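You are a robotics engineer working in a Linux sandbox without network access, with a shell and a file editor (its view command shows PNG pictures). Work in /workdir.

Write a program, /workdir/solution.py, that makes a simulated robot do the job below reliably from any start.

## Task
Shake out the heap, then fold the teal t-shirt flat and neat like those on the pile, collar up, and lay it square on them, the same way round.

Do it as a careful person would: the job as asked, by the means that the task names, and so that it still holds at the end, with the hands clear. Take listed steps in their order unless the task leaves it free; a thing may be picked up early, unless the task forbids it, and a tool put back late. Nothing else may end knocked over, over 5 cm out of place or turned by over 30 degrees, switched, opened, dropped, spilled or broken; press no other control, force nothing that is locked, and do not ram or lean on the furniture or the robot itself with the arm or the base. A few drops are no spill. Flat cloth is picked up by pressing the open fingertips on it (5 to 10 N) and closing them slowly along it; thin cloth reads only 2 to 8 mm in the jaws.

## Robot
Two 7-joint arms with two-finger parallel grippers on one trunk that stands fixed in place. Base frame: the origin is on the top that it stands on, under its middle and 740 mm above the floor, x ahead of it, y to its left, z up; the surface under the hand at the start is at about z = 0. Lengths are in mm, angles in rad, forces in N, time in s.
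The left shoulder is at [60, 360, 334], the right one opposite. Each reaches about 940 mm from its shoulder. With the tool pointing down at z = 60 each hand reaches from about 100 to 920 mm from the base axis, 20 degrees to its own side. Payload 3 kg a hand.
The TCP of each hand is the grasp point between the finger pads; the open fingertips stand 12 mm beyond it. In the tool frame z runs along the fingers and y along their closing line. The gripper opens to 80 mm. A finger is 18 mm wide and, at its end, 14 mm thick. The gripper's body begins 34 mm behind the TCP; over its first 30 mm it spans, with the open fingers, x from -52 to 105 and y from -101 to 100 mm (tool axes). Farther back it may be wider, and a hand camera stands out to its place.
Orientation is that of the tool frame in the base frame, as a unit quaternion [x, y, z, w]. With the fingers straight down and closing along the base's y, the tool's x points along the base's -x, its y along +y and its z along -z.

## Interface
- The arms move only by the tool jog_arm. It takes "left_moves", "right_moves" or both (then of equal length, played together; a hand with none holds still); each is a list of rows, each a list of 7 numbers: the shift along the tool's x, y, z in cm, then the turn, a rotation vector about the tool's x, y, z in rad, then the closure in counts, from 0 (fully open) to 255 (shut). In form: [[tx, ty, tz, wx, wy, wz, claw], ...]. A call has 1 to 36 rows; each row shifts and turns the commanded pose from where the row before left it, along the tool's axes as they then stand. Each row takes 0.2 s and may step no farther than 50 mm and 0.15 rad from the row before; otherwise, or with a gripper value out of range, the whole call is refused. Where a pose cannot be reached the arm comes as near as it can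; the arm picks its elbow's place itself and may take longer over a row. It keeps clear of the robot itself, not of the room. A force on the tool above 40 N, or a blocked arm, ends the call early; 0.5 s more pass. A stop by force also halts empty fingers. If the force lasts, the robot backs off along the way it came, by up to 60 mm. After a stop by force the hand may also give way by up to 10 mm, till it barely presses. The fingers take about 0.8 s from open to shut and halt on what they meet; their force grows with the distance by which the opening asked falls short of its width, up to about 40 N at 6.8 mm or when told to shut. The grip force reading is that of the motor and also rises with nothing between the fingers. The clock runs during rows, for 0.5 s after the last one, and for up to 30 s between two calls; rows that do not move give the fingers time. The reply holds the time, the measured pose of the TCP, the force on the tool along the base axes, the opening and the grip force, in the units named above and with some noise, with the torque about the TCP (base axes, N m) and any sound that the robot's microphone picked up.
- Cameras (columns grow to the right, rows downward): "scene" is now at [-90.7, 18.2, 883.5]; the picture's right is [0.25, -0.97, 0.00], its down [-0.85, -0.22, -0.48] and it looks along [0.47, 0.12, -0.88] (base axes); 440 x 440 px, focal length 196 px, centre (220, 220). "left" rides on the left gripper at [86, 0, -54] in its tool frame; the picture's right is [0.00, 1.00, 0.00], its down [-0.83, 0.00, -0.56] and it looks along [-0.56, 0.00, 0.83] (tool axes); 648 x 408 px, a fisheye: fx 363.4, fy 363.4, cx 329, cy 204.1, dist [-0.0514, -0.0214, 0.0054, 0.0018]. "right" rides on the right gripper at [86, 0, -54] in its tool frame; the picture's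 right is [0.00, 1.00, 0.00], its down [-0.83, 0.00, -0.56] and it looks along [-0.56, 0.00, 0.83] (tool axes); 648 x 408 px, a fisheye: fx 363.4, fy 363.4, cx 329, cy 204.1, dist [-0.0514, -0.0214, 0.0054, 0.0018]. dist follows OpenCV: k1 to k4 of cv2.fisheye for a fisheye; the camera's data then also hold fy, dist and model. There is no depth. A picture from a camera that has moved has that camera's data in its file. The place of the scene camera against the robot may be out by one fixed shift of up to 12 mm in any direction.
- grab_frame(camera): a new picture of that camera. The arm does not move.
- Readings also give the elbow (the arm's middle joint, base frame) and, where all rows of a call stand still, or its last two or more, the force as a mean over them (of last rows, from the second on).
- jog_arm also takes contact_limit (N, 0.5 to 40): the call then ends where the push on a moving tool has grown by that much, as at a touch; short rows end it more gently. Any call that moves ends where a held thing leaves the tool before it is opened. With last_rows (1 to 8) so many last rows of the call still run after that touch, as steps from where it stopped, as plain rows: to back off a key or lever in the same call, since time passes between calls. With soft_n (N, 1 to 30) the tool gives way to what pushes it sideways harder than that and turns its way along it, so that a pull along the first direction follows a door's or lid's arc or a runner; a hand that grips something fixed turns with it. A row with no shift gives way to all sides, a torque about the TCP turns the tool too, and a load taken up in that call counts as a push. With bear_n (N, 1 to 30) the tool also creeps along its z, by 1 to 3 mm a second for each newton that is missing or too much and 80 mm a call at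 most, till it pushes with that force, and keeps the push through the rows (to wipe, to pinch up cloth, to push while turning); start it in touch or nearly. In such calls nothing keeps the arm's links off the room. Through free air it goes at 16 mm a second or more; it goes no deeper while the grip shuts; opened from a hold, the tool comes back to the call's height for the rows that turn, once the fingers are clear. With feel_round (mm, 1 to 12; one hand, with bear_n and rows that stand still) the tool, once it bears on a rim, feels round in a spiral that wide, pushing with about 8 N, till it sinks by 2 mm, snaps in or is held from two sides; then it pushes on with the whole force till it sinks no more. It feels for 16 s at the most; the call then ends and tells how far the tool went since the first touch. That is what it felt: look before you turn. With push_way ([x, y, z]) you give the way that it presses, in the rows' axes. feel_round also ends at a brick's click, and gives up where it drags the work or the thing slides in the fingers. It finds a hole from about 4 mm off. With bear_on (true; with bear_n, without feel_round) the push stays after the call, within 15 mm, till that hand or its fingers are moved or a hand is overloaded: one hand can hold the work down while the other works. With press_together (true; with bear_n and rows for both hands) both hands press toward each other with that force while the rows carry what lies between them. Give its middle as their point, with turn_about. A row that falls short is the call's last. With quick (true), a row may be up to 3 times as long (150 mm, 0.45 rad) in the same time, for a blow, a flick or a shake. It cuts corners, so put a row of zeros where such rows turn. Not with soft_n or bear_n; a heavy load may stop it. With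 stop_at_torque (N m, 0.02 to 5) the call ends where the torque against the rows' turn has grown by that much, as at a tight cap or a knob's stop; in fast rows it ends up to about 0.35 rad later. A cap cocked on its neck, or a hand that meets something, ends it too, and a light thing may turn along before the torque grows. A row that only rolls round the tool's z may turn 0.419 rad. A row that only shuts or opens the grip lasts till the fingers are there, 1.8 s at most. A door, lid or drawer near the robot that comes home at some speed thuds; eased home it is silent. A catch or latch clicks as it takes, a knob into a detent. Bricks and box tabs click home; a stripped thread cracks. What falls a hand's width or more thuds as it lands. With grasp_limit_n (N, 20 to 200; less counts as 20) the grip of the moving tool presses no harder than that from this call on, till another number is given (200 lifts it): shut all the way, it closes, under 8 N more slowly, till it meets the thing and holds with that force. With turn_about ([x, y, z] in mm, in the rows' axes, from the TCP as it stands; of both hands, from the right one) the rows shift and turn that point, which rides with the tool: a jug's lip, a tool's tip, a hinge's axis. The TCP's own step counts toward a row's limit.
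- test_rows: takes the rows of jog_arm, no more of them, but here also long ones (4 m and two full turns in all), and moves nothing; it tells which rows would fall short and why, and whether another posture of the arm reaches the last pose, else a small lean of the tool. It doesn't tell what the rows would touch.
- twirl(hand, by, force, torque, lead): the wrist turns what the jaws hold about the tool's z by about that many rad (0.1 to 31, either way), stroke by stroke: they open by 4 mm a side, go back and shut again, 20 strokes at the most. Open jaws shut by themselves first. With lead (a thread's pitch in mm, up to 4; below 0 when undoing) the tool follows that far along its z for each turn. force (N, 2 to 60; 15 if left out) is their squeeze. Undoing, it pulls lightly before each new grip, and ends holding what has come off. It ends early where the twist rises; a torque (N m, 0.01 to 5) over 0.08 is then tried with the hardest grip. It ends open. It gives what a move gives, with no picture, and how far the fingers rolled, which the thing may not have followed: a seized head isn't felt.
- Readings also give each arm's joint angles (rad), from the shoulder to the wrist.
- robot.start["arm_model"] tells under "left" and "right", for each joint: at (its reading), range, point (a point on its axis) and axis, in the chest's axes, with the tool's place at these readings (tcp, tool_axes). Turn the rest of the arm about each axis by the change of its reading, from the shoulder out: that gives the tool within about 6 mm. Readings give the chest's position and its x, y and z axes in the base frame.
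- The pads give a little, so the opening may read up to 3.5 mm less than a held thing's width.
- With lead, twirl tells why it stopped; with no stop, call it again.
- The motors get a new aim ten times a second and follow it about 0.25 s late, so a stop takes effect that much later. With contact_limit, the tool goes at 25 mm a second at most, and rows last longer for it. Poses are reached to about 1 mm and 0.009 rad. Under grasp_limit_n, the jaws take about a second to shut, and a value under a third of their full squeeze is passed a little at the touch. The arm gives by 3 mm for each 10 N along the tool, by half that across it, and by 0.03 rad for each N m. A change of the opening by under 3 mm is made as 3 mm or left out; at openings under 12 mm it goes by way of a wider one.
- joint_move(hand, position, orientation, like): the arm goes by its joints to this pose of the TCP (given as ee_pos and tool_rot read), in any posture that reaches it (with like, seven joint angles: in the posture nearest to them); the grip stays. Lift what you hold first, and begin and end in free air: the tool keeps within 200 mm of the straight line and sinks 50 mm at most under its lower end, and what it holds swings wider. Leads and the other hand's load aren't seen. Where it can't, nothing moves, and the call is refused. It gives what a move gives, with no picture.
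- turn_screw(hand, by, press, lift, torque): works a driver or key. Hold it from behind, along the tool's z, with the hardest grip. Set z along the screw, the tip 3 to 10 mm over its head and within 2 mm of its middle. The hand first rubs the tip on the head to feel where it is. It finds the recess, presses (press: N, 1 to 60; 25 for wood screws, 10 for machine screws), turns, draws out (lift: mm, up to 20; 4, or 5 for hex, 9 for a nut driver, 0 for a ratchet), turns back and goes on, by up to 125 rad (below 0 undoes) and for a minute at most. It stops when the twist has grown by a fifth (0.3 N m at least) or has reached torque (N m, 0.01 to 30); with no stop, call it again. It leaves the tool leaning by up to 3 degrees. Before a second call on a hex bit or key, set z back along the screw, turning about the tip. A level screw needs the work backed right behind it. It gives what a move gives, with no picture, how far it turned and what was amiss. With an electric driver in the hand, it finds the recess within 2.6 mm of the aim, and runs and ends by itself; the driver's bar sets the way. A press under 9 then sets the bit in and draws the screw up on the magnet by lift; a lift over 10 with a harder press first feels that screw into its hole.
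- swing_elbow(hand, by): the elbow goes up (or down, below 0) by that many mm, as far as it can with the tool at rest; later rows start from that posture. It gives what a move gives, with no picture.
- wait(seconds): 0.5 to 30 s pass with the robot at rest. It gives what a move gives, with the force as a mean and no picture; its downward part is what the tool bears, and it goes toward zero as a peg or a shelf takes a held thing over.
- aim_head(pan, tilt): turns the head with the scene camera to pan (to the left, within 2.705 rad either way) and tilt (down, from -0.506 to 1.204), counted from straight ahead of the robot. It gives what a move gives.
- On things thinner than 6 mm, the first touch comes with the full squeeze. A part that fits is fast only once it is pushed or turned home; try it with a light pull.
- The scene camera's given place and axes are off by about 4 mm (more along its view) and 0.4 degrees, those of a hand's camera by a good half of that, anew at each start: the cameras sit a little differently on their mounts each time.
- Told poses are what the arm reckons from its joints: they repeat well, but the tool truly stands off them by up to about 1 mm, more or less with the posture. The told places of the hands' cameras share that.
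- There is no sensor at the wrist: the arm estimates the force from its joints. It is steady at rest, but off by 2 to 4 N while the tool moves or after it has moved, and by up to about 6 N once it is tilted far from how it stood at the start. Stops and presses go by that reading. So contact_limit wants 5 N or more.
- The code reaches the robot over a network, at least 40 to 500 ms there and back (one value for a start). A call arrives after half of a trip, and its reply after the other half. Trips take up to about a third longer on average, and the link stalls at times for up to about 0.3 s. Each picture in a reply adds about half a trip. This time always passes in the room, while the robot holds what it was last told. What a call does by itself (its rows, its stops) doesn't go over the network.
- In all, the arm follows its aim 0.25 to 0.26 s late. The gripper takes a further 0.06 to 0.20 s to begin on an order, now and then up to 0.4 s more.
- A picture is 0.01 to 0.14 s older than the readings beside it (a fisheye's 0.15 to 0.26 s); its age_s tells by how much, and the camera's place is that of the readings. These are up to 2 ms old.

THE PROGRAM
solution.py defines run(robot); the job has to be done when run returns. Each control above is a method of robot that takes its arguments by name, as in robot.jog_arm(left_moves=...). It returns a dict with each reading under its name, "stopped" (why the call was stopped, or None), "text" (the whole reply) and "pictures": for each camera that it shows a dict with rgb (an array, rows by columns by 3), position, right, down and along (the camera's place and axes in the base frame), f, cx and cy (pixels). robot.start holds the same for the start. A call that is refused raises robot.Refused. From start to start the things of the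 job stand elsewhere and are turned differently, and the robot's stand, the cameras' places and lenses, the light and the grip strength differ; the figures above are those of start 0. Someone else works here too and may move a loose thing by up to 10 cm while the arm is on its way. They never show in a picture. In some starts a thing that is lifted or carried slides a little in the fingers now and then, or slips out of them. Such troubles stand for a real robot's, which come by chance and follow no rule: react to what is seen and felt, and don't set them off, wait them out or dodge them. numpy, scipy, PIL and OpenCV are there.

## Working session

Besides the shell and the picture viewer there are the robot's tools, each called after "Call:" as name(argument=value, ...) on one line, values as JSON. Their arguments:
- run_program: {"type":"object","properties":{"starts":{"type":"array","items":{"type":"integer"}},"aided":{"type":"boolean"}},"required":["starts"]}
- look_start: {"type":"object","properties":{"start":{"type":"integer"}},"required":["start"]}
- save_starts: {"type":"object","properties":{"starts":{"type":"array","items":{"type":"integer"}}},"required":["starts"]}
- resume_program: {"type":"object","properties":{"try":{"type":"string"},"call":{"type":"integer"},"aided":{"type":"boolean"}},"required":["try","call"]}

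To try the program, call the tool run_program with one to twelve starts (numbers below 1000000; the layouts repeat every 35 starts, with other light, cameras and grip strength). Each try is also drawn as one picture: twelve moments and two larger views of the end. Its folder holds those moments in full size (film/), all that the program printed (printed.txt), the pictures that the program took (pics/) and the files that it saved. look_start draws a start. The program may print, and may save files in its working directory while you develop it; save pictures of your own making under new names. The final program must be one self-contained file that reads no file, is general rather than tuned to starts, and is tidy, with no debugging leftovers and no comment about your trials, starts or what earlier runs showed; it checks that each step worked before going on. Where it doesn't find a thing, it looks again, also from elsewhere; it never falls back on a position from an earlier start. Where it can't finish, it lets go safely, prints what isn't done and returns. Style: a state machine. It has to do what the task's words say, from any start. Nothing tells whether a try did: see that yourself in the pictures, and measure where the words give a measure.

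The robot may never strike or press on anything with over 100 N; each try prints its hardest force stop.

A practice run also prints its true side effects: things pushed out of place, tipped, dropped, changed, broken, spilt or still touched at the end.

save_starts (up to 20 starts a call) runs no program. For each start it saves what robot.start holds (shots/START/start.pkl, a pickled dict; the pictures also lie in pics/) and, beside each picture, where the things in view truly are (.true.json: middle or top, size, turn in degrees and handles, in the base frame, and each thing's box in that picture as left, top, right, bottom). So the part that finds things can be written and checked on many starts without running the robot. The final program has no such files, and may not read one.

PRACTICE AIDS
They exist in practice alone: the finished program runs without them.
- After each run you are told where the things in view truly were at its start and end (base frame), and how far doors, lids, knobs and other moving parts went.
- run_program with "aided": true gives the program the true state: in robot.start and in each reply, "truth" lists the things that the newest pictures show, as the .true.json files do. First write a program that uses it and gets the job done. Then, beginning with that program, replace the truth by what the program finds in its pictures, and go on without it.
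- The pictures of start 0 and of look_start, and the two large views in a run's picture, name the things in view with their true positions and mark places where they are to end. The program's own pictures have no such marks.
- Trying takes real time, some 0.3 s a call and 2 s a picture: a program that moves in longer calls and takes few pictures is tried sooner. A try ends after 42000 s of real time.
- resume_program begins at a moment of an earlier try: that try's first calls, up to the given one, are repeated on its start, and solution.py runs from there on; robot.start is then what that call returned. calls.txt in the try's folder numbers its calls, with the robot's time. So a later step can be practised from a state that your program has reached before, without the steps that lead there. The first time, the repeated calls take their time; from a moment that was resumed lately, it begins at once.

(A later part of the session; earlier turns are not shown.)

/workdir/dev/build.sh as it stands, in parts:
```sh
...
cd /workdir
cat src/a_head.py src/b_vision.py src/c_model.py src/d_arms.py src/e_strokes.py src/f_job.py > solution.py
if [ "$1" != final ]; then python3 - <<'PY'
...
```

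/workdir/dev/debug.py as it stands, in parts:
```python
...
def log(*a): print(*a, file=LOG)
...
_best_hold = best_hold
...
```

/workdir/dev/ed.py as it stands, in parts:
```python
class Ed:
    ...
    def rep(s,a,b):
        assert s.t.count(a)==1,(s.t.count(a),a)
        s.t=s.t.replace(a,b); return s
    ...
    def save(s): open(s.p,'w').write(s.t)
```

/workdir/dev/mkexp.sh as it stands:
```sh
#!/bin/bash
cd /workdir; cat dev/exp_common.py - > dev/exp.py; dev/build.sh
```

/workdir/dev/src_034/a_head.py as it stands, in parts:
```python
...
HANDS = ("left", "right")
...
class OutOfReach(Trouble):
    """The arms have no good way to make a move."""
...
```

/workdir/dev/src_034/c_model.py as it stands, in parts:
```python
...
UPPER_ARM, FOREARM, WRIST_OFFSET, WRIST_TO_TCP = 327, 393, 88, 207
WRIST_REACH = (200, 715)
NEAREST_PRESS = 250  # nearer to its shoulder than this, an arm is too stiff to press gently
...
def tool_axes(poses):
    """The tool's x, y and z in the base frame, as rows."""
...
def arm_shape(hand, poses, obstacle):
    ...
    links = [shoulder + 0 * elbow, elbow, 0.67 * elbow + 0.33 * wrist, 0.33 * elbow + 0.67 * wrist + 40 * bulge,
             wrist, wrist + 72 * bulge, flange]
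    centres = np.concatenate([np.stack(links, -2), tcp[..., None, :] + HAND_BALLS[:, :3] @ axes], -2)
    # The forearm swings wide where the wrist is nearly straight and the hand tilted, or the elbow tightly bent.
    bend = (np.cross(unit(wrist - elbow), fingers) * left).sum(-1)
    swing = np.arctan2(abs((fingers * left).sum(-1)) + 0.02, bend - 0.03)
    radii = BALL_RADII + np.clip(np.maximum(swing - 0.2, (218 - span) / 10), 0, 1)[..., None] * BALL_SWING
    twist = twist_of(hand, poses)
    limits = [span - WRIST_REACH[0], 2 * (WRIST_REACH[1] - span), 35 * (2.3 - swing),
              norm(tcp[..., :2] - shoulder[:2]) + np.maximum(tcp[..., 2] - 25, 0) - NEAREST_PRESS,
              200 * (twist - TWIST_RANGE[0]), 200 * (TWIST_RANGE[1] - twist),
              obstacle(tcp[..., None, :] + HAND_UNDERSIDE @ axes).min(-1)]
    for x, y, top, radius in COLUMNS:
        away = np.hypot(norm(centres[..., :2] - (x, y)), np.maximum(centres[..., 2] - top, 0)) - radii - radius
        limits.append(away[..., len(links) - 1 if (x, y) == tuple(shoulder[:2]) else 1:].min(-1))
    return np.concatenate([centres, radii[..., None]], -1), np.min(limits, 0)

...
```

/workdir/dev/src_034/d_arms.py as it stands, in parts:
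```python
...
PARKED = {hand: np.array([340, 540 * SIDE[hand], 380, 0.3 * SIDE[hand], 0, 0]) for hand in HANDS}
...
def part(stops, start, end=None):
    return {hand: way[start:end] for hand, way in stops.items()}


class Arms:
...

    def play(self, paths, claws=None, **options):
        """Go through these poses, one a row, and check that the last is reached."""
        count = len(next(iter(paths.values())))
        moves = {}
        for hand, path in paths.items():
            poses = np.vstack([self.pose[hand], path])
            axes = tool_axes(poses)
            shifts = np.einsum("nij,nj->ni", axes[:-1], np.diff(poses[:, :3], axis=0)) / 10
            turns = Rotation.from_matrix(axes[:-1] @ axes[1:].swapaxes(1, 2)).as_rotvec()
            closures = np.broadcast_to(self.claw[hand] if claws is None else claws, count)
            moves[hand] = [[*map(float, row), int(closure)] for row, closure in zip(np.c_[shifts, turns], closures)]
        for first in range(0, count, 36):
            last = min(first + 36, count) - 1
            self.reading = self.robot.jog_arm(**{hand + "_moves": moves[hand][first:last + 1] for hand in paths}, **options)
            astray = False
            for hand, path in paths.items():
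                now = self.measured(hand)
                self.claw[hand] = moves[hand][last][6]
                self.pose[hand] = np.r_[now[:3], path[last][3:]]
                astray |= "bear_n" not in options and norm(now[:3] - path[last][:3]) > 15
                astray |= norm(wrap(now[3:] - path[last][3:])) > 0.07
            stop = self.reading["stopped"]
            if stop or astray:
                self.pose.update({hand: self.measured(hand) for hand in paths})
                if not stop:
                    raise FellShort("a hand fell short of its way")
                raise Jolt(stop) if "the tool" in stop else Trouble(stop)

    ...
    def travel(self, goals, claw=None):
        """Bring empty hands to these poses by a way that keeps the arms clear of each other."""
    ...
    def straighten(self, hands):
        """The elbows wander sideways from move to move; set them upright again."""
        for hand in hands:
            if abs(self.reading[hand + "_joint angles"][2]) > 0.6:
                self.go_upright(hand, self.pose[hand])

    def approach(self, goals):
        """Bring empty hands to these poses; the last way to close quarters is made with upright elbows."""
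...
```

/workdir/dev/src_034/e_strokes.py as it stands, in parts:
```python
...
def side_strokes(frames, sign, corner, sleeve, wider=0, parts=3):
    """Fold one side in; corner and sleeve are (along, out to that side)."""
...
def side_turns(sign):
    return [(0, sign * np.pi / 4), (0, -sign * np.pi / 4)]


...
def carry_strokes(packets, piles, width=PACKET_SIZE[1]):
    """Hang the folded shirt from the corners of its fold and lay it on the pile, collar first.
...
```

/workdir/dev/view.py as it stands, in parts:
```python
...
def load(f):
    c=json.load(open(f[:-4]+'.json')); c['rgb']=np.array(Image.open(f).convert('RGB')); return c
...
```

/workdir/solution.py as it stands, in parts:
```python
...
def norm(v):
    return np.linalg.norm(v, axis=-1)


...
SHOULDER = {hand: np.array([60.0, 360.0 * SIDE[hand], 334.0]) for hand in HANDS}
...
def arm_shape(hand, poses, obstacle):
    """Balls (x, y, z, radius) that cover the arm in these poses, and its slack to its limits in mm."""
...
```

View /tmp/a.png

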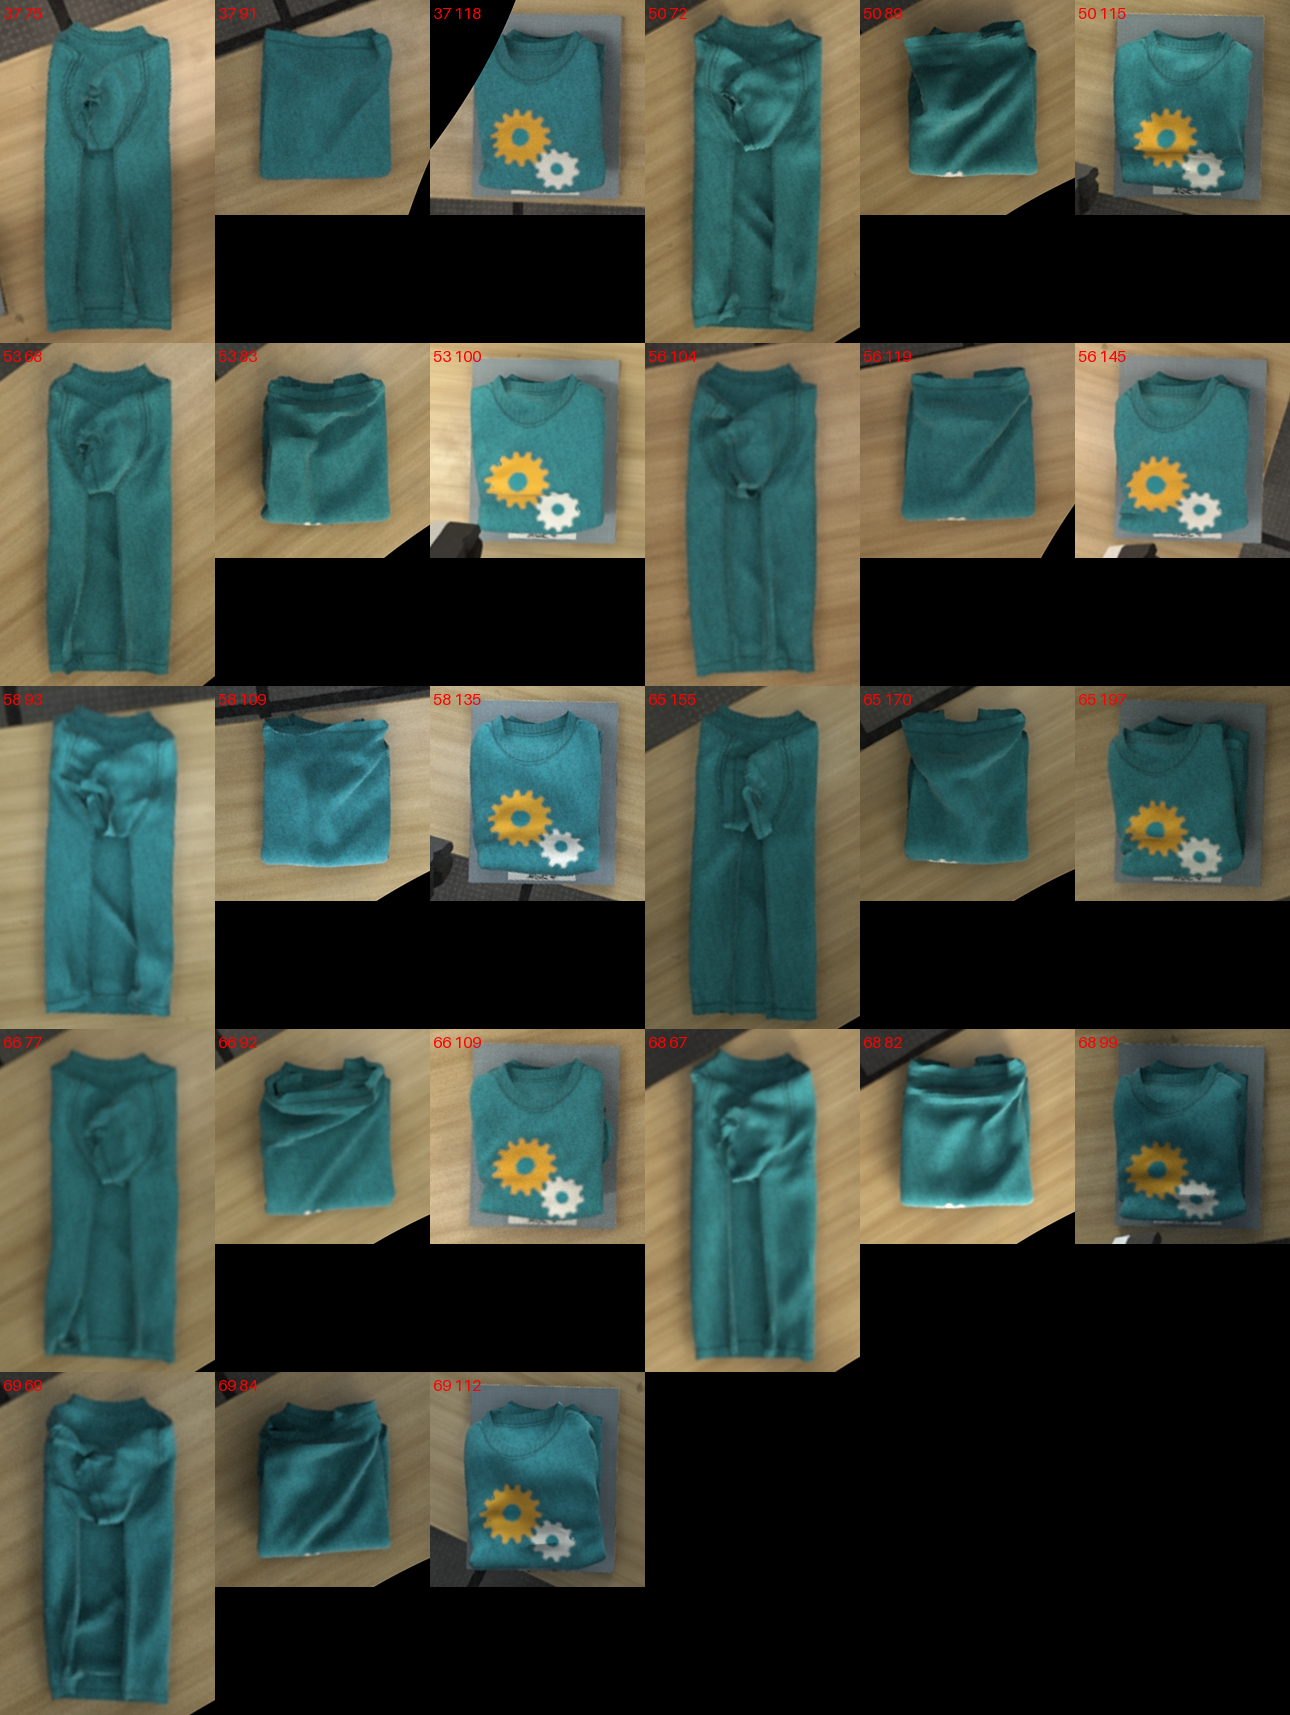

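```bash
cd /workdir && cat dev/base.py; cat dev/armdata.py | head -30; cat dev/kin.py; cat > /tmp/t.py <<'E'
import sys; sys.path.insert(0,'/workdir/dev')
src=open('/workdir/solution.py').read().split('# ================= development only')[0]
exec(src)
np.set_printoptions(precision=1,suppress=True,linewidth=200)
for h,p in (('left',(220,437,274,1.68,0.57,0)),('left',(220,437,265,1.68,0.57,0)),('left',(175,142,58,-1.11,0.2,0)),('left',(175,142,16,-1.11,0.2,0)),('right',(245,-166,51,2.03,0.2,0)),('right',(240,342,113,3.94,0.2,0)),('right',(243,335,107,0.79,-0.17,0))):
    b,s=arm_shape(h,np.array(p,float),lambda q:100+q[...,2]); print(h,p,s,'span',norm(b[4,:3]-SHOULDER[h]))
E
python3 /tmp/t.py; grep -h "out of reach" runs/0{19,20,21,22,34}_*/log.txt | cut -c1-400 | sed 's/approached as far as the arm can//' | head -40
```

```text
import time, os, json
import numpy as np
import cv2
from scipy.spatial.transform import Rotation as Rot

HANDS = ("left", "right")
LOG = open("log.txt", "w", buffering=1)
def log(*a): print(*a, file=LOG)
def down(yaw=0.0): return Rot.from_euler("z", yaw) * Rot.from_quat([0, 1, 0, 0])
def counts(mm): return int(round(255 * (1 - mm / 80)))
def wrap(a, p=np.pi): return (a + p / 2) % p - p / 2
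def unit(v): return np.asarray(v, float) / np.linalg.norm(v)
def ang(v): return np.arctan2(v[1], v[0])
def at(p, z): return np.array([p[0], p[1], z], float)
def shirt(r): return [t for t in r["truth"] if t["name"] == "teal t-shirt"][0]

class Arms:
    def __init__(self, robot):
        self.robot = robot
        self.last = robot.start
        self.claw = {h: counts(max(0, min(80, robot.start[h + "_width"]))) if robot.start[h + "_width"] > 15 else 255 for h in HANDS}
        self.aim = {h: Rot.from_quat(self.last[h + "_tool_rot"]) for h in HANDS}
    def pos(self, h): return np.array(self.last[h + "_ee_pos"], float)
    def rot(self, h): return self.aim[h]
    def width(self, h): return self.last[h + "_width"]
    def force(self, h): return np.array(self.last[h + "_force"], float)
    def play(self, paths, **kw):
        n = len(next(iter(paths.values())))
        prev = {h: self.pos(h) for h in paths}
        for i in range(0, n, 36):
            t = time.time(); rows = {}
            for h, path in paths.items():
                p, r = prev[h], self.aim[h]; rows[h] = []
                for q, s, c in path[i:i + 36]:
                    rows[h].append([float(v) for v in (*(r.inv().apply(np.asarray(q) - p) / 10), *(r.inv() * s).as_rotvec(), c)])
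                    p, r = np.asarray(q, float), s
                prev[h], self.aim[h], self.claw[h] = p, r, c
            self.last = self.robot.jog_arm(**{h + "_moves": r for h, r in rows.items()}, **kw)
            log("  jog", len(rows[h]), "real %.0f" % (time.time()-t), "t", self.last["time"], self.last["stopped"], [(h, prev[h].round().tolist(), self.last[h+"_ee_pos"], self.last[h+"_width"], self.last[h+"_force"]) for h in rows])
            extra = [k for k in self.last if k not in self.robot.start and "joints allow" not in k and k != "truth"]
            if extra: log("   ", {k: self.last[k] for k in extra})
            for h in paths:
                m = Rot.from_quat(self.last[h + "_tool_rot"])
                if self.last["stopped"] or (m.inv() * self.aim[h]).magnitude() > 0.04:
                    log("   RESYNC", h, (m.inv() * self.aim[h]).magnitude()); self.aim[h] = m
            if self.last["stopped"]: break
        return self.last
    def go(self, step=48.0, turn=0.145, hold=0, kw=None, **goals):
        goals = {h: (g if isinstance(g, list) else [g]) for h, g in goals.items()}
        cur = {h: (self.pos(h), self.rot(h), self.claw[h]) for h in goals}
        paths = {h: [] for h in goals}
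        m = max(len(g) for g in goals.values())
        goals = {h: g + [(None,)] * (m - len(g)) for h, g in goals.items()}
        for k in range(m):
            nxt = {}; n = 1
            for h, g in goals.items():
                p, r, c = (list(g[k]) + [None, None])[:3]
                p = cur[h][0] if p is None else np.array(p, float)
                r = cur[h][1] if r is None else r
                c = cur[h][2] if c is None else c
                nxt[h] = (p, r, c)
                n = max(n, int(np.ceil(np.linalg.norm(p - cur[h][0]) / step)), int(np.ceil((cur[h][1].inv() * r).magnitude() / turn)))
            for h in goals:
                (p0, r0, c0), (p1, r1, c1) = cur[h], nxt[h]
                w = (r0.inv() * r1).as_rotvec()
                for i in range(1, n + 1):
                    paths[h].append((p0 + (p1 - p0) * i / n, r0 * Rot.from_rotvec(w * i / n), c1))
            cur = nxt
        for h in goals: paths[h] += [paths[h][-1]] * hold
        return self.play(paths, **(kw or {}))

def snap(robot, cam, tag=""):
    r = robot.grab_frame(camera=cam)
    for t in r.get("truth", []):
        if t["name"] == "teal t-shirt": log("SNAP", tag, cam, t)
    return r
def yaw_for(h, d):
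    """tool yaw with the closing line along d"""
    mid = -0.6 if h == "left" else 0.6
    return mid + wrap(ang(d) - np.pi / 2 - mid)
def pinch(a, spots, gap=40, n=7, z=16, over=100):
    c = counts(gap)
    a.go(**{h: [(at(p, over), down(y), c), (at(p, z), down(y), c)] for h, (p, y) in spots.items()})
    a.play({h: [(a.pos(h), a.rot(h), int(v)) for v in [c, c, *np.linspace(c, 255, 5)[1:], 255]] for h in spots}, bear_n=n)
def view(c, H=560, yaw=0.0):
    r = down(yaw) * Rot.from_euler("y", 0.45)
    return at(c, H) - r.apply([86, 0, -54]), r, 0
import sys,re,ast,glob,runpy; sys.path.insert(0,'/workdir/dev')
from kin import *
src=''.join(open(f'/workdir/src/{n}.py').read() for n in ('a_head','b_vision','c_model','d_arms','e_strokes','f_job'))
exec(src)
def data():
    D=[]
    for f in glob.glob('/workdir/runs/01[1-9]_*/log.txt'):
        st=''
        for l in open(f):
            if l.startswith('STATE'): st=l.split()[1]
            for m in re.finditer(r"\('(.)', (\[[^]]*\]), [\d.]+, \[[^]]*\], 'q', (\[[^]]*\])\)",l):
                h='left' if m.group(1)=='l' else 'right'; p=np.array(ast.literal_eval(m.group(2)),float); q=np.array(ast.literal_eval(m.group(3)))
                if p[2]<120: D.append((h,p,q,st,f))
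    return D
if __name__=='__main__':
    print(np.round(M['left']['range'],2))
    rows=[]
    for h,p,q,st,f in data():
        x,R,P,A=fk(h,q)
        X,Y=R[:,0],R[:,1]; lean=np.arcsin(X[2]); pose=np.r_[x,np.arctan2(-X[1],-X[0]),lean,np.arcsin(-Y[2]/np.cos(lean))]
        balls,_=arm_shape(h,pose,lambda p:p[...,2])
        # wrist centre: on axis 5 nearest axis 6
        n=np.cross(A[4],A[5]); t=np.linalg.solve(np.c_[A[4],-A[5],n],P[5]-P[4]); W=P[4]+t[0]*A[4]
        E=P[3]+A[3]*((W-P[3])@A[3])
        fing=R[:,2]; left=unit(np.cross([0,0,1.],balls[6]-SHOULDER[h])); fore=unit(balls[4]-balls[1])
        rows.append([norm(balls[4]-SHOULDER[h]),np.cross(fore,fing)@left,fing@left*SIDE[h],norm(W-balls[4]),norm(E-balls[1]),(W-balls[4])@left*SIDE[h],(E-balls[1])@left*SIDE[h],q[2],q[3],q[4],q[5]])
    R=np.array(rows); np.save('/tmp/arm.npy',R); np.set_printoptions(precision=2,suppress=True,linewidth=200)
    print(len(R))
    for a,b in ((0,220),(220,260),(260,300),(300,360),(360,450),(450,560),(560,800)):
        for c,d in ((0,0.06),(0.06,0.15),(0.15,0.5)):
import numpy as np, pickle
from scipy.spatial.transform import Rotation as Rot
M=pickle.load(open('/workdir/shots/0/start.pkl','rb'))['arm_model']
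CH=np.array([0,0,334.])
def rod(a,t):
    K=np.array([[0,-a[2],a[1]],[a[2],0,-a[0]],[-a[1],a[0],0]]); return np.eye(3)+np.sin(t)*K+(1-np.cos(t))*K@K
def fk(h,q):
    m=M[h]; R=np.eye(3); t=np.zeros(3); P=[];A=[]
    for i in range(7):
        a=np.array(m['axis'][i]); a/=np.linalg.norm(a); p=np.array(m['point'][i])
        P.append(R@p+t+CH); A.append(R@a)
        Ri=rod(a,q[i]-m['at'][i]); t=R@(p-Ri@p)+t; R=R@Ri
    return R@np.array(m['tcp'])+t+CH, R@np.array(m['tool_axes']).T, np.array(P), np.array(A)
def ik(h,p,R,q=None,it=80):
    m=M[h]; lo,hi=np.array(m['range']).T
    q=np.array(m['at'] if q is None else q,float)
    for _ in range(it):
        x,Q,P,A=fk(h,q)
        e=np.r_[(p-x)/500,Rot.from_matrix(R.as_matrix()@Q.T).as_rotvec()]
        if np.linalg.norm(e)<1e-3: break
        J=np.vstack([np.cross(A,x-P).T/500,A.T])
        e=e*min(1,0.3/np.linalg.norm(e))
        dq=J.T@np.linalg.solve(J@J.T+1e-3*np.eye(6),e)
        N=np.eye(7)-np.linalg.pinv(J)@J; g=np.zeros(7); g[2]=-0.3*q[2]; g[4]=-0.1*q[4]; dq=dq+N@g
        bad=((q+dq<lo)|(q+dq>hi))
        if bad.any():
            J[:,bad]=0; dq=J.T@np.linalg.solve(J@J.T+1e-3*np.eye(6),e)
        q=np.clip(q+dq,lo,hi)
    x,Q,P,A=fk(h,q)
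    return q,np.linalg.norm(p-x),Rot.from_matrix(R.as_matrix()@Q.T).magnitude()
left (220, 437, 274, 1.68, 0.57, 0) 12.577798438141201 span 212.5777984381412
left (220, 437, 265, 1.68, 0.57, 0) 6.949447731619927 span 206.94944773161993
left (175, 142, 58, -1.11, 0.2, 0) 8.888818560603909 span 208.8888185606039
left (175, 142, 16, -1.11, 0.2, 0) -3.5268777330882983 span 223.7696956138705
right (245, -166, 51, 2.03, 0.2, 0) 9.805536998174802 span 209.8055369981748
right (240, 342, 113, 3.94, 0.2, 0) 4.9706959948961185 span 603.5244343997764
right (243, 335, 107, 0.79, -0.17, 0) 9.336697447497755 span 602.554853262226
   111 jog 6 real 1 t 259.2  ('l', [340, 540, 380], 80.0, [2, -1, 0], 'q', [-0.6, -0.7, -0.0, 2.6, 0.0, 1.3, -0.3]) ('r', [-64, -63, 574], 79.6, [0, -1, 2], 'q', [1.8, -0.7, -0.1, 2.1, 0.4, 1.7, 1.5]) {'right hand out of reach, ': "row 4 (row 4: the arm would meet the robot's body; short by 11.0 mm and 0.017 rad)"}
   113 jog 28 real 1 t 260.4  ('l', [340, 540, 380], 80.0, [2, -1, 0], 'q', [-0.6, -0.7, -0.0, 2.6, 0.0, 1.3, -0.3]) ('r', [-63, -63, 574], 79.6, [0, -1, 2], 'q', [1.8, -0.7, -0.1, 2.1, 0.4, 1.7, 1.5]) {'right hand out of reach, ': "row 1 (row 1: the arm would meet the robot's body; short by 19.0 mm and 0.122 rad)"}
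   120 jog 14 real 1 t 273.9  ('l', [340, 540, 380], 80.0, [2, -1, -1], 'q', [-0.6, -0.7, 0.0, 2.6, -0.0, 1.3, -0.3]) ('r', [-68, -56, 585], 79.6, [-2, 1, -2], 'q', [0.2, -1.1, 0.6, 2.0, 0.9, 2.4, 0.9]) {'right hand out of reach, ': "row 3 (row 3: the arm would meet the robot's body; short by 23.0 mm and 0.052 rad)"}
   127 jog 32 real 1 t 285.8  ('l', [340, 540, 380], 80.0, [1, -1, 0], 'q', [-0.6, -0.7, -0.0, 2.6, 0.0, 1.3, -0.3]) ('r', [-48, -74, 567], 79.6, [1, 0, 0], 'q', [0.3, -1.0, 0.6, 2.0, 0.8, 2.4, 0.5]) {'right hand out of reach, ': "row 5 (row 5: the arm would meet the robot's body; short by 8.0 mm and 0.07 rad)"}
   28 jog 8 real 10 t 85.5  ('l', [608, -210, 271], 3.8, [-2, 1, 2], 'q', [0.5, 0.6, 0.3, 1.6, -0.4, 0.4, -0.3]) ('r', [181, -224, 300], 2.2, [3, 0, 1], 'q', [0.1, -1.6, 0.6, 3.0, 0.6, 1.7, -1.3]) {'right hand out of reach, ': "row 1 (row 1: the arm would meet the robot's body; short by 31.0 mm and 0.0 rad)"}
   131 jog 3 real 8 t 312.2  ('l', [591, 248, 51], 28.1, [-1, -1, 1], 'q', [-0.1, 0.5, 0.3, 2.2, -0.3, 0.4, -1.0]) ('r', [181, 238, 41], 27.6, [0, 0, 1], 'q', [0.8, 0.8, 0.6, 1.9, -0.7, 0.7, 0.3]) {'right hand out of reach, ': "row 1 (row 1: the arm would meet the robot's body; short by 17.0 mm and 0.0 rad)"}
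   37 jog 11 real 39 t 120.9  ('l', [388, 266, 34], 4.0, [0, -3, 0], 'q', [0.5, 0.2, -0.1, 2.8, 0.4, 0.1, -0.6]) ('r', [150, -68, 40], 4.0, [2, 2, 0], 'q', [-0.4, -0.6, 2.0, 2.8, 1.5, 0.5, 1.0]) {'right hand out of reach, ': "row 11 (row 11: the arm would meet the robot's body; short by 9.0 mm and 0.0 rad)"}
   39 jog 3 real 17 t 124.2  ('l', [374, 277, 79], 27.9, [0, 1, -1], 'q', [0.6, 0.0, -0.4, 2.9, 0.0, 0.2, -0.3]) ('r', [127, -52, 75], 27.9, [1, 1, -1], 'q', [-0.7, -0.0, 2.1, 3.0, 0.2, 0.2, 2.0]) {'right hand out of reach, ': "row 2 (row 2: the arm can't take that pose from this posture; short by 5.0 mm and 0.0 rad)"}
   67 jog 11 real 65 t 198.2  ('l', [386, 260, 63], 4.3, [-1, -5, 0], 'q', [-0.1, 0.1, 0.4, 2.9, -0.3, 0.2, -0.1]) ('r', [138, -70, 84], 4.2, [2, 5, 3], 'q', [0.0, -0.8, 1.7, 2.9, 1.4, 0.8, -2.3]) {'right hand out of reach, ': "row 10 (row 10: the arm would meet the robot's body; short by 31.0 mm and 0.0 rad)"}
   101 jog 11 real 37 t 280.4  ('l', [375, 264, 65], 4.3, [0, -2, -1], 'q', [0.7, 0.1, -0.4, 2.9, 0.2, 0.1, -3.7]) ('r', [136, -72, 77], 3.7, [0, 1, 1], 'q', [-0.0, -0.6, 1.7, 2.9, 1.3, 0.6, -2.0]) {'right hand out of reach, ': "row 10 (row 10: the arm would meet the robot's body; short by 20.0 mm and 0.0 rad)"}
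   229 jog 11 real 27 t 561.8  ('l', [377, 261, 64], 4.4, [0, -2, -1], 'q', [1.8, -0.8, -1.8, 2.8, -1.5, 0.8, -2.6]) ('r', [135, -74, 86], 4.1, [0, 0, 2], 'q', [0.1, -0.8, 1.7, 2.9, 1.4, 0.8, -1.9]) {'right hand out of reach, ': "row 10 (row 10: the arm would meet the robot's body; short by 33.0 mm and 0.0 rad)"}
   71 jog 3 real 4 t 223.5  ('l', [298, -96, 45], 41.8, [1, -1, -1], 'q', [1.1, 0.4, 0.0, 2.4, 0.1, 0.1, -0.2]) ('r', [347, -222, 24], 42.0, [-2, 0, 3], 'q', [0.5, 0.3, 0.0, 2.9, 0.3, -0.0, -1.7]) {'left hand out of reach, ': 'row 3 (row 3: the arm would meet the other arm; short by 20.0 mm and 0.0 rad)'}
   82 jog 3 real 4 t 251.2  ('l', [298, -97, 36], 41.5, [0, 0, -1], 'q', [1.1, 0.5, 0.0, 2.4, 0.1, 0.1, -0.2]) ('r', [348, -222, 24], 42.0, [-3, 1, 1], 'q', [0.5, 0.3, 0.0, 2.9, 0.4, -0.0, -1.8]) {'left hand out of reach, ': 'row 3 (row 3: the arm would meet the other arm; short by 11.0 mm and 0.0 rad)', 'the right forearm leant on something, up to 6 N': ''}
   8 jog 13 real 3 t 30.2  ('r', [292, -255, 97], 36.0, [0, 0, -2], 'q', [-0.6, -1.2, 1.6, 3.0, 1.6, 1.2, 0.5]) {'right hand out of reach, ': 'row 12 (row 12: joint 4 at its end (1 is at the shoulder); short by 2.0 mm and 0.052 rad)'}
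   10 jog 3 real 1 t 32.6  ('l', [340, 540, 380], 40.0, [0, -1, 1], 'q', [-0.4, -0.7, -0.1, 2.6, -0.1, 1.3, -0.2]) ('r', [294, -253, 107], 40.0, [1, 1, -1], 'q', [-0.6, -1.4, 1.6, 3.0, 1.6, 1.4, 0.6]) {'right hand out of reach, ': 'row 1 (row 1: joint 4 at its end (1 is at the shoulder); short by 23.0 mm and 0.0 rad)'}
   7 jog 13 real 3 t 24.6  ('r', [292, -254, 97], 36.0, [0, 0, -1], 'q', [-0.6, -1.1, 1.6, 3.0, 1.6, 1.1, 0.6]) {'right hand out of reach, ': 'row 13 (row 13: joint 4 at its end (1 is at the shoulder); short by 3.0 mm and 0.122 rad)'}
   9 jog 3 real 1 t 27.0  ('l', [340, 540, 380], 40.0, [0, -1, 0], 'q', [-0.3, -0.7, -0.2, 2.6, -0.1, 1.3, -0.2]) ('r', [294, -254, 108], 40.0, [0, 0, -3], 'q', [-0.6, -1.4, 1.6, 3.0, 1.6, 1.4, 0.6]) {'right hand out of reach, ': 'row 1 (row 1: joint 4 at its end (1 is at the shoulder); short by 23.0 mm and 0.0 rad)'}
   122 jog 3 real 1 t 333.8 stopped in row 3 (left hand): the arm was blocked (arm near the other arm); the commanded pose is now the measured one ('l', [307, -116, 70], 42.0, [1, 1, 0], 'q', [1.1, 0.4, 0.0, 2.4, 0.1, 0.2, -0.2]) ('r', [348, -245, 71], 42.0, [2, 0, -2], 'q', [0.7, 0.0, -0.3, 3.0, 0.1, 0.1, -1.6]) {'left hand out of reach, ': 'row 3 (row 3: the arm w
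   133 jog 3 real 4 t 359.5  ('l', [306, -114, 45], 42.0, [1, 0, 2], 'q', [1.1, 0.5, 0.0, 2.4, 0.1, 0.1, -0.2]) ('r', [349, -246, 24], 41.5, [-1, 2, 0], 'q', [0.4, 0.3, 0.0, 2.9, 0.3, -0.0, -1.8]) {'left hand out of reach, ': 'row 3 (row 3: the arm would meet the other arm; short by 20.0 mm and 0.0 rad)'}
   7 jog 13 real 3 t 23.4  ('r', [293, -255, 97], 35.8, [0, 1, 1], 'q', [-0.6, -1.2, 1.6, 3.0, 1.6, 1.2, 0.5]) {'right hand out of reach, ': 'row 12 (row 12: joint 4 at its end (1 is at the shoulder); short by 2.0 mm and 0.052 rad)'}
   9 jog 3 real 1 t 25.5  ('l', [340, 540, 380], 40.0, [-1, -1, 0], 'q', [-0.3, -0.7, -0.2, 2.6, -0.1, 1.3, -0.1]) ('r', [294, -254, 108], 40.0, [1, 0, 1], 'q', [-0.6, -1.3, 1.6, 3.0, 1.6, 1.4, 0.6]) {'right hand out of reach, ': 'row 1 (row 1: joint 4 at its end (1 is at the shoulder); short by 23.0 mm and 0.0 rad)'}
   88 jog 3 real 10 t 234.9  ('l', [295, -103, 36], 41.9, [1, 0, 1], 'q', [1.1, 0.5, 0.0, 2.4, 0.1, 0.1, -0.3]) ('r', [337, -242, 24], 41.6, [0, -1, 2], 'q', [0.4, 0.3, 0.1, 2.9, 0.4, -0.1, -1.8]) {'left hand out of reach, ': 'row 3 (row 3: the arm would meet the other arm; short by 11.0 mm and 0.0 rad)'}
   8 jog 13 real 3 t 28.1  ('r', [292, -255, 96], 36.0, [0, 0, -1], 'q', [-0.6, -1.2, 1.6, 3.0, 1.6, 1.2, 0.6]) {'right hand out of reach, ': 'row 13 (row 13: joint 4 at its end (1 is at the shoulder); short by 2.0 mm and 0.122 rad)'}
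   10 jog 3 real 1 t 30.1  ('l', [340, 540, 380], 39.9, [0, 0, 0], 'q', [-0.3, -0.7, -0.2, 2.6, -0.2, 1.3, -0.1]) ('r', [294, -254, 108], 39.9, [0, 1, -1], 'q', [-0.6, -1.4, 1.6, 3.0, 1.6, 1.4, 0.6]) {'right hand out of reach, ': 'row 1 (row 1: joint 4 at its end (1 is at the shoulder); short by 23.0 mm and 0.0 rad)'}
   665 jog 20 real 18 t 1494.3  ('l', [236, -249, 217], 2.6, [0, 1, 0], 'q', [0.9, 0.4, 0.4, 1.9, -0.2, 0.9, 1.7]) ('r', [504, -173, 222], 3.0, [0, 0, -1], 'q', [0.4, 0.2, -0.1, 2.1, 0.1, 1.3, 0.1]) {'left hand out of reach, ': 'row 5 (row 5: the arm would meet the other arm; short by 7.0 mm and 0.017 rad)'}
   162 jog 15 real 3 t 487.2  ('r', [458, 344, 135], 30.4, [2, 0, 1], 'q', [1.0, 1.3, 0.1, 0.5, -0.1, 1.4, 1.0]) {'right hand out of reach, ': 'row 15 (row 15: the arm is stretched; short by 10.0 mm and 0.052 rad)'}
   163 jog 3 real 1 t 488.2  ('r', [457, 345, 118], 30.4, [2, -2, 0], 'q', [1.0, 1.3, 0.1, 0.5, -0.1, 1.3, 1.0]) {'right hand out of reach, ': 'row 2 (row 2: the arm is stretched; short by 17.0 mm and 0.0 rad)'}
   149 jog 8 real 23 t 444.0  ('l', [644, -260, 270], 4.5, [-9, 0, 2], 'q', [0.8, 0.8, 0.0, 1.2, -0.0, 0.5, -0.7]) ('r', [222, -243, 292], 4.0, [10, -1, -1], 'q', [-0.1, -1.5, 0.6, 3.0, 0.6, 1.6, -1.7]) {'right hand out of reach, ': "row 1 (row 1: the arm would meet the robot's body; short by 21.0 mm and 0.0 rad)"}
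   69 jog 3 real 1 t 213.7  ('l', [175, 142, 58], 36.2, [1, 0, 1], 'q', [2.5, -0.1, -1.6, 3.0, -0.4, 0.3, 0.3]) ('r', [245, -166, 51], 36.2, [0, 1, 0], 'q', [-0.8, -0.4, 2.0, 3.0, 0.9, 0.2, -1.7]) {'left hand out of reach, ': "row 2 (row 2: the arm would meet the robot's body; short by 7.0 mm and 0.0 rad)"}
   113 jog 13 real 20 t 350.9  ('l', [220, 437, 274], 7.2, [0, -2, 0], 'q', [-0.2, -1.3, -0.7, 3.0, -0.2, 1.5, 1.3]) ('r', [236, 292, 268], 7.0, [-1, 1, 2], 'q', [0.7, 0.4, 0.7, 1.8, -0.3, 0.8, -0.2]) {'left hand out of reach, ': "row 2 (row 2: the arm would meet the robot's body; short by 6.0 mm and 0.0 rad)"}
   119 jog 3 real 20 t 359.5  ('l', [220, 437, 274], 6.7, [-1, 0, 0], 'q', [-0.2, -1.3, -0.7, 3.0, -0.2, 1.5, 1.3]) {'left hand out of reach, ': "row 1 (row 1: the arm would meet the robot's body; short by 41.0 mm and 0.0 rad)"}
   132 jog 5 real 15 t 389.9  ('r', [240, 342, 113], 40.0, [-1, 0, 1], 'q', [0.8, 0.9, 0.7, 1.6, -0.9, 0.7, -2.1]) {'right hand out of reach, ': "row 3 (row 3: the arm would meet the robot's body; short by 30.0 mm and 0.017 rad)"}
   139 jog 6 real 9 t 405.6  ('r', [243, 335, 107], 40.0, [0, 1, 2], 'q', [0.9, 0.8, 0.5, 1.6, -0.7, 0.7, 1.0]) {'right hand out of reach, ': "row 3 (row 3: the arm would meet the robot's body; short by 10.0 mm and 0.0 rad)"}
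   156 jog 30 real 17 t 448.9  ('r', [263, 310, 293], 3.6, [-2, 1, 2], 'q', [0.9, 0.9, 0.7, 1.0, -0.4, 1.7, 0.4]) {'right hand out of reach, ': 'row 8 (row 8: the arm would meet the other arm; short by 11.0 mm and 0.07 rad)'}
   78 jog 15 real 1 t 249.3  ('l', [309, 199, 137], 80.0, [-1, 0, 1], 'q', [0.4, -0.3, 0.4, 2.9, -0.5, 0.7, -0.8]) ('r', [168, -49, 114], 80.0, [1, 2, 0], 'q', [-0.6, 1.3, 1.5, 2.8, -1.5, 1.3, 1.1]) {'right hand out of reach, ': "row 1 (row 1: the arm would meet the robot's body; short by 32.0 mm and 0.07 rad)"}
```

```bash
cd /workdir && grep -h -A3 "test_rows" runs/*/log.txt | head -20 | cut -c1-700; grep -l "test_rows" runs/*/calls.txt | head
```

```text
   23 test_rows left hand would fall short: row 3 (row 3: the arm would meet the robot's body; short by 160.0 mm and 0.0 rad; no clear posture reaches the last pose from here; it does with the tool turned by [-0.262, 0.0, 0.0] rad about the base axes)
right hand would fall short: row 3 (row 3: joint 1 at its end (1 is at the shoulder); short by 407.0 mm and 0.0 rad; no clear posture reaches the last pose from here)
{'stopped': None, 'text': "left hand would fall short: row 3 (row 3: the arm would meet the robot's body; short by 160.0 mm and 0.0 rad; no clear posture reaches the last pose from here; it does with the tool turned by [-0.262, 0.0, 0.0] rad about the base axes)\nright hand would fall short: row 3 (row 3: joint 1 at its end (1 is at the shoulder); short by 407.0 mm and 0.0 rad; no clear posture reaches the last pose from here)", 'left hand would fall short': "row 3 (row 3: the arm would meet the robot's body; short by 160.0 mm and 0.0 rad; no clear posture reaches the last pose from here; it does with the tool turned by [-0.262, 0.0, 0.0] rad about the base axes)", 'right hand would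 fall sho
   24 test_rows every row is in reach
{'stopped': None, 'text': 'every row is in reach', 'every row is in reach': '', 'pictures': {}}
   25 jog 12 real 2 t 67.1  ('l', [500, 620, 269], 80.1, [2, 2, 0], 'q', [-2.3, 0.2, 1.8, 2.3, -0.2, 0.9, -0.1]) ('r', [499, -620, 270], 80.1, [0, 1, -1], 'q', [-2.3, 0.2, 1.8, 2.3, -0.2, 0.9, -0.1]) 
   26 joint_move {'hand': 'left', 'position': [499.8, 620.0, 269.3], 'orientation': [-0.146, 0.989, -0.003, 0.001], 'like': [0.5, -0.2, 0, 2.2, 0, 1.0, 0]}
--
   23 test_rows left hand would fall short: row 3 (row 3: the arm would meet the other arm; short by 400.0 mm and 0.0 rad; no clear posture reaches the last pose from here)
right hand would fall short: row 3 (row 3: joint 2, 4 at its end (1 is at the shoulder); short by 531.0 mm and 0.0 rad; another posture of the arm reaches the last pose)
{'stopped': None, 'text': 'left hand would fall short: row 3 (row 3: the arm would meet the other arm; short by 400.0 mm and 0.0 rad; no clear posture reaches the last pose from here)\nright hand would fall short: row 3 (row 3: joint 2, 4 at its end (1 is at the shoulder); short by 531.0 mm and 0.0 rad; another posture of the arm reaches the last pose)', 'left hand would fall short': 'row 3 (row 3: the arm would meet the other arm; short by 400.0 mm and 0.0 rad; no clear posture reaches the last pose from here)', 'right hand would fall short': 'row 3 (row 3: joint 2, 4 at its end (1 is at the shoulder); short by 531.0 mm and 0.0 rad; another posture of the arm reaches the last pose)', 'pictu
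   24 test_rows every row is in reach
{'stopped': None, 'text': 'every row is in reach', 'every row is in reach': '', 'pictures': {}}
   25 jog 25 real 4 t 81.6  ('l', [339, 539, 380], 79.9, [2, 0, 0], 'q', [-1.0, -0.8, 0.4, 2.6, 0.3, 1.3, -0.5]) ('r', [339, -539, 381], 79.9, [0, 1, 1], 'q', [-0.9, -0.7, 0.3, 2.6, 0.2, 1.3, -0.4]) 
   26 joint_move {'hand': 'left', 'position': [338.7, 538.6, 379.8], 'orientation': [-0.151, 0.989, -0.002, 0.001], 'like': [0.5, -0.2, 0, 2.2, 0, 1.0, 0]}
--
   23 test_rows left hand would fall short: row 2, 3 (row 2: the arm would meet the other arm; short by 293.0 mm and 0.0 rad; no clear posture reaches the last pose from here)
right hand would fall short: row 2 (row 2: the arm would meet the other arm; short by 291.0 mm and 0.0 rad; no clear posture reaches the last pose from here)
{'stopped': None, 'text': 'left hand would fall short: row 2, 3 (row 2: the arm would meet the other arm; short by 293.0 mm and 0.0 rad; no clear posture reaches the last pose from here)\nright hand would fall short: row 2 (row 2: the arm would meet the other arm; short by 291.0 mm and 0.0 rad; no clear posture reaches the last pose from here)', 'left hand would fall short': 'row 2, 3 (row 2: the arm would meet the other arm; short by 293.0 mm and 0.0 rad; no clear posture reaches the last pose from here)', 'right hand would fall short': 'row 2 (row 2: the arm would meet the other arm; short by 291.0 mm and 0.0 rad; no clear posture reaches the last pose from here)', 'pictures': {}}
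   24 test_rows every row is in reach
runs/004_start0/calls.txt
runs/008_start12/calls.txt
runs/008_start15/calls.txt
runs/008_start21/calls.txt
runs/008_start27/calls.txt
runs/008_start33/calls.txt
runs/008_start6/calls.txt
runs/010_start10/calls.txt
runs/010_start12/calls.txt
runs/010_start3/calls.txt
```

```bash
cd /workdir && cat dev/ed.py && python3 - <<'E'
import sys; sys.path.insert(0,'dev')
from ed import Ed
e=Ed('src/c_model.py')
e.rep("WRIST_REACH = (200, 715)","WRIST_REACH = (212, 715)")
e.rep("limits = [span - WRIST_REACH[0], 2 *","limits = [2 * (span - WRIST_REACH[0]), 2 *")
e.save()
e=Ed('src/d_arms.py')
e.rep('''    def play(self, paths, claws=None, **options):
        """Go through these poses, one a row, and check that the last is reached."""
        count = len(next(iter(paths.values())))
        moves = {}
        for hand, path in paths.items():
            poses = np.vstack([self.pose[hand], path])
            axes = tool_axes(poses)
            shifts = np.einsum("nij,nj->ni", axes[:-1], np.diff(poses[:, :3], axis=0)) / 10
            turns = Rotation.from_matrix(axes[:-1] @ axes[1:].swapaxes(1, 2)).as_rotvec()
            closures = np.broadcast_to(self.claw[hand] if claws is None else claws, count)
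            moves[hand] = [[*map(float, row), int(closure)] for row, closure in zip(np.c_[shifts, turns], closures)]
''','''    def rows(self, hand, path, claws=None):
        """The rows that take a hand through these poses."""
        poses = np.vstack([self.pose[hand], path])
        axes = tool_axes(poses)
        shifts = np.einsum("nij,nj->ni", axes[:-1], np.diff(poses[:, :3], axis=0)) / 10
        turns = Rotation.from_matrix(axes[:-1] @ axes[1:].swapaxes(1, 2)).as_rotvec()
        closures = np.broadcast_to(self.claw[hand] if claws is None else claws, len(path))
        return [[*map(float, row), int(closure)] for row, closure in zip(np.c_[shifts, turns], closures)]

    def rehearse(self, stops):
        """Ask the robot whether it can go through these way points from where it stands."""
        reply = self.robot.test_rows(**{hand + "_moves": self.rows(hand, way) for hand, way in stops.items()})
        if "fall short" in reply["text"]:
            raise OutOfReach("a hand would fall short of its way")

    def play(self, paths, claws=None, **options):
        """Go through these poses, one a row, and check that the last is reached."""
        count = len(next(iter(paths.values())))
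        moves = {hand: self.rows(hand, path, claws) for hand, path in paths.items()}
''')
e.save()
E
dev/mkexp.sh <<'E'
def setup(job):
    def test():
        global WRIST_REACH
        a = job.arms
        cases = []
        J = pickle.load(open("/workdir/runs/034_start48/job_103.pkl", "rb"))
        K = pickle.load(open(sorted(__import__("glob").glob("/workdir/runs/034_start53/job_*.pkl"))[-2], "rb"))
        for reach in ((200, 715), (212, 715)):
            WRIST_REACH = reach
            for name, pile, paths, kw in (("48", J["pile"], carry_strokes(J["packet"][0][None], J["pile"][None], J["packet"][1]), dict(hands=HANDS)),
                                          ("53", K["pile"], carry_strokes(K["packet"][0][None], K["pile"][None], K["packet"][1]), dict(hands=HANDS)),
                                          ("36", None, side_strokes(np.array([[297.07, 220.67, -1.11]]), -1, (16, 146), (324, 220), 4, 10), dict(turns=side_turns(-1)))):
                job.pile = pile
                sc, poses = _best_hold(paths, job.above_pile, **kw)
                stops = {h: p[0] for h, p in poses.items()}
                log("CASE", name, reach, sc, {h: p[1] for h, p in stops.items()})
                try:
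                    a.travel(PARKED, claw=0); a.straighten(HANDS)
                    a.approach({h: w[0] for h, w in stops.items()})
                    t = time.time(); a.rehearse(part(stops, 1)); log("ok", time.time() - t)
                except Trouble as t: log("TROUBLE", t)
    return test
E
```

```text
class Ed:
    def __init__(s,name): s.p='/workdir/'+name; s.t=open(s.p).read()
    def rep(s,a,b):
        assert s.t.count(a)==1,(s.t.count(a),a)
        s.t=s.t.replace(a,b); return s
    def between(s,a,b,new):
        i=s.t.index(a); j=s.t.index(b,i); s.t=s.t[:i]+new+s.t[j:]; return s
    def save(s): open(s.p,'w').write(s.t)
```

Call:
run_program(starts=[48], aided=true)

```text
start 48: the program ran to its end; ended at 71 s after 31 calls; force stops 0; side effects: none; picture: runs/035_start48/film.png
truly, at the start (base frame, mm): teal t-shirt middle [316.0, 87.0, 32.0], its own corners (two of the hem, then the upper outer ends) [[390.0, 59.0, 1.0], [320.0, 81.0, 1.0], [310.0, 197.0, 1.0], [335.0, -6.0, 1.0]], the middle of its top edge [248.0, 141.0, 5.0], 21% lying open; folded teal t-shirt middle [370.0, 406.0, 40.0], turned 94.0 degrees; folded teal t-shirt middle [358.0, 399.0, 19.0], turned 91.0 degrees; shirt board middle [377.0, 401.0, 5.0], turned 93.0 degrees
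truly, at the end (base frame, mm): teal t-shirt middle [316.0, 87.0, 32.0], its own corners (two of the hem, then the upper outer ends) [[390.0, 59.0, 1.0], [320.0, 81.0, 1.0], [310.0, 197.0, 1.0], [335.0, -6.0, 1.0]], the middle of its top edge [248.0, 141.0, 5.0], 21% lying open; folded teal t-shirt middle [358.0, 399.0, 19.0], turned 91.0 degrees; folded teal t-shirt middle [370.0, 406.0, 40.0], turned 94.0 degrees; shirt board middle [377.0, 401.0, 5.0], turned 93.0 degrees
test
```

```bash
cd /workdir && grep "CASE\|TROUBLE\|test_rows\|^ok\|would\|Error" runs/035*/log.txt | cut -c1-400; tail -5 runs/035*/calls.txt | cut -c1-200
```

```text
CASE 48 (200, 715) [-4.24] {'left': array([409.12, -24.84,  23.  ,   1.05,   0.4 ,   0.  ]), 'right': array([ 337.73, -150.58,   23.  ,    1.05,    0.  ,    0.  ])}
   6 test_rows left hand would fall short: row 7 (row 7: the arm would meet the robot's body; short by 33.0 mm and 0.0 rad; another posture of the arm reaches the last pose)
TROUBLE a hand would fall short of its way
CASE 53 (200, 715) [0.63] {'left': array([463.7 , -35.81,  23.  ,   0.96,   0.4 ,   0.  ]), 'right': array([ 382.69, -150.86,   23.  ,    0.96,    0.  ,    0.  ])}
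   12 test_rows every row is in reach
ok 0.18928122520446777
CASE 36 (200, 715) [-12.05] {'left': array([173.41, 141.42,  16.  ,  -1.11,   0.2 ,   0.  ]), 'right': array([ 244.09, -167.36,   16.  ,    2.03,    0.4 ,    0.  ])}
   15 test_rows every row is in reach
ok 0.22884321212768555
CASE 48 (212, 715) [-25.49] {'left': array([409.12, -24.84,  23.  ,   1.05,   0.4 ,   0.  ]), 'right': array([ 337.73, -150.58,   23.  ,    1.05,    0.  ,    0.  ])}
   21 test_rows left hand would fall short: row 7 (row 7: the arm would meet the other arm; short by 21.0 mm and 0.0 rad; another posture of the arm reaches the last pose)
right hand would fall short: row 7 (row 7: the arm would meet the other arm; short by 21.0 mm and 0.017 rad; no clear posture reaches the last pose from here; it does with the tool turned by [0.332, 0.384, 0.157] rad about the base axes)
TROUBLE a hand would fall short of its way
CASE 53 (212, 715) [-12.32] {'left': array([463.7 , -35.81,  23.  ,   0.96,   0.4 ,   0.  ]), 'right': array([ 382.69, -150.86,   23.  ,    0.96,    0.  ,    0.  ])}
   27 test_rows every row is in reach
ok 0.16882753372192383
CASE 36 (212, 715) [-19.89] {'left': array([ 244.09, -167.36,   16.  ,   -1.11,    0.4 ,    0.  ]), 'right': array([173.41, 141.42,  16.  ,   2.03,   0.  ,   0.  ])}
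   31 test_rows every row is in reach
ok 0.12821745872497559
27 55.9 s test_rows
28 60.0 s jog_arm
29 68.6 s jog_arm
30 70.9 s jog_arm
31 71.0 s test_rows
```

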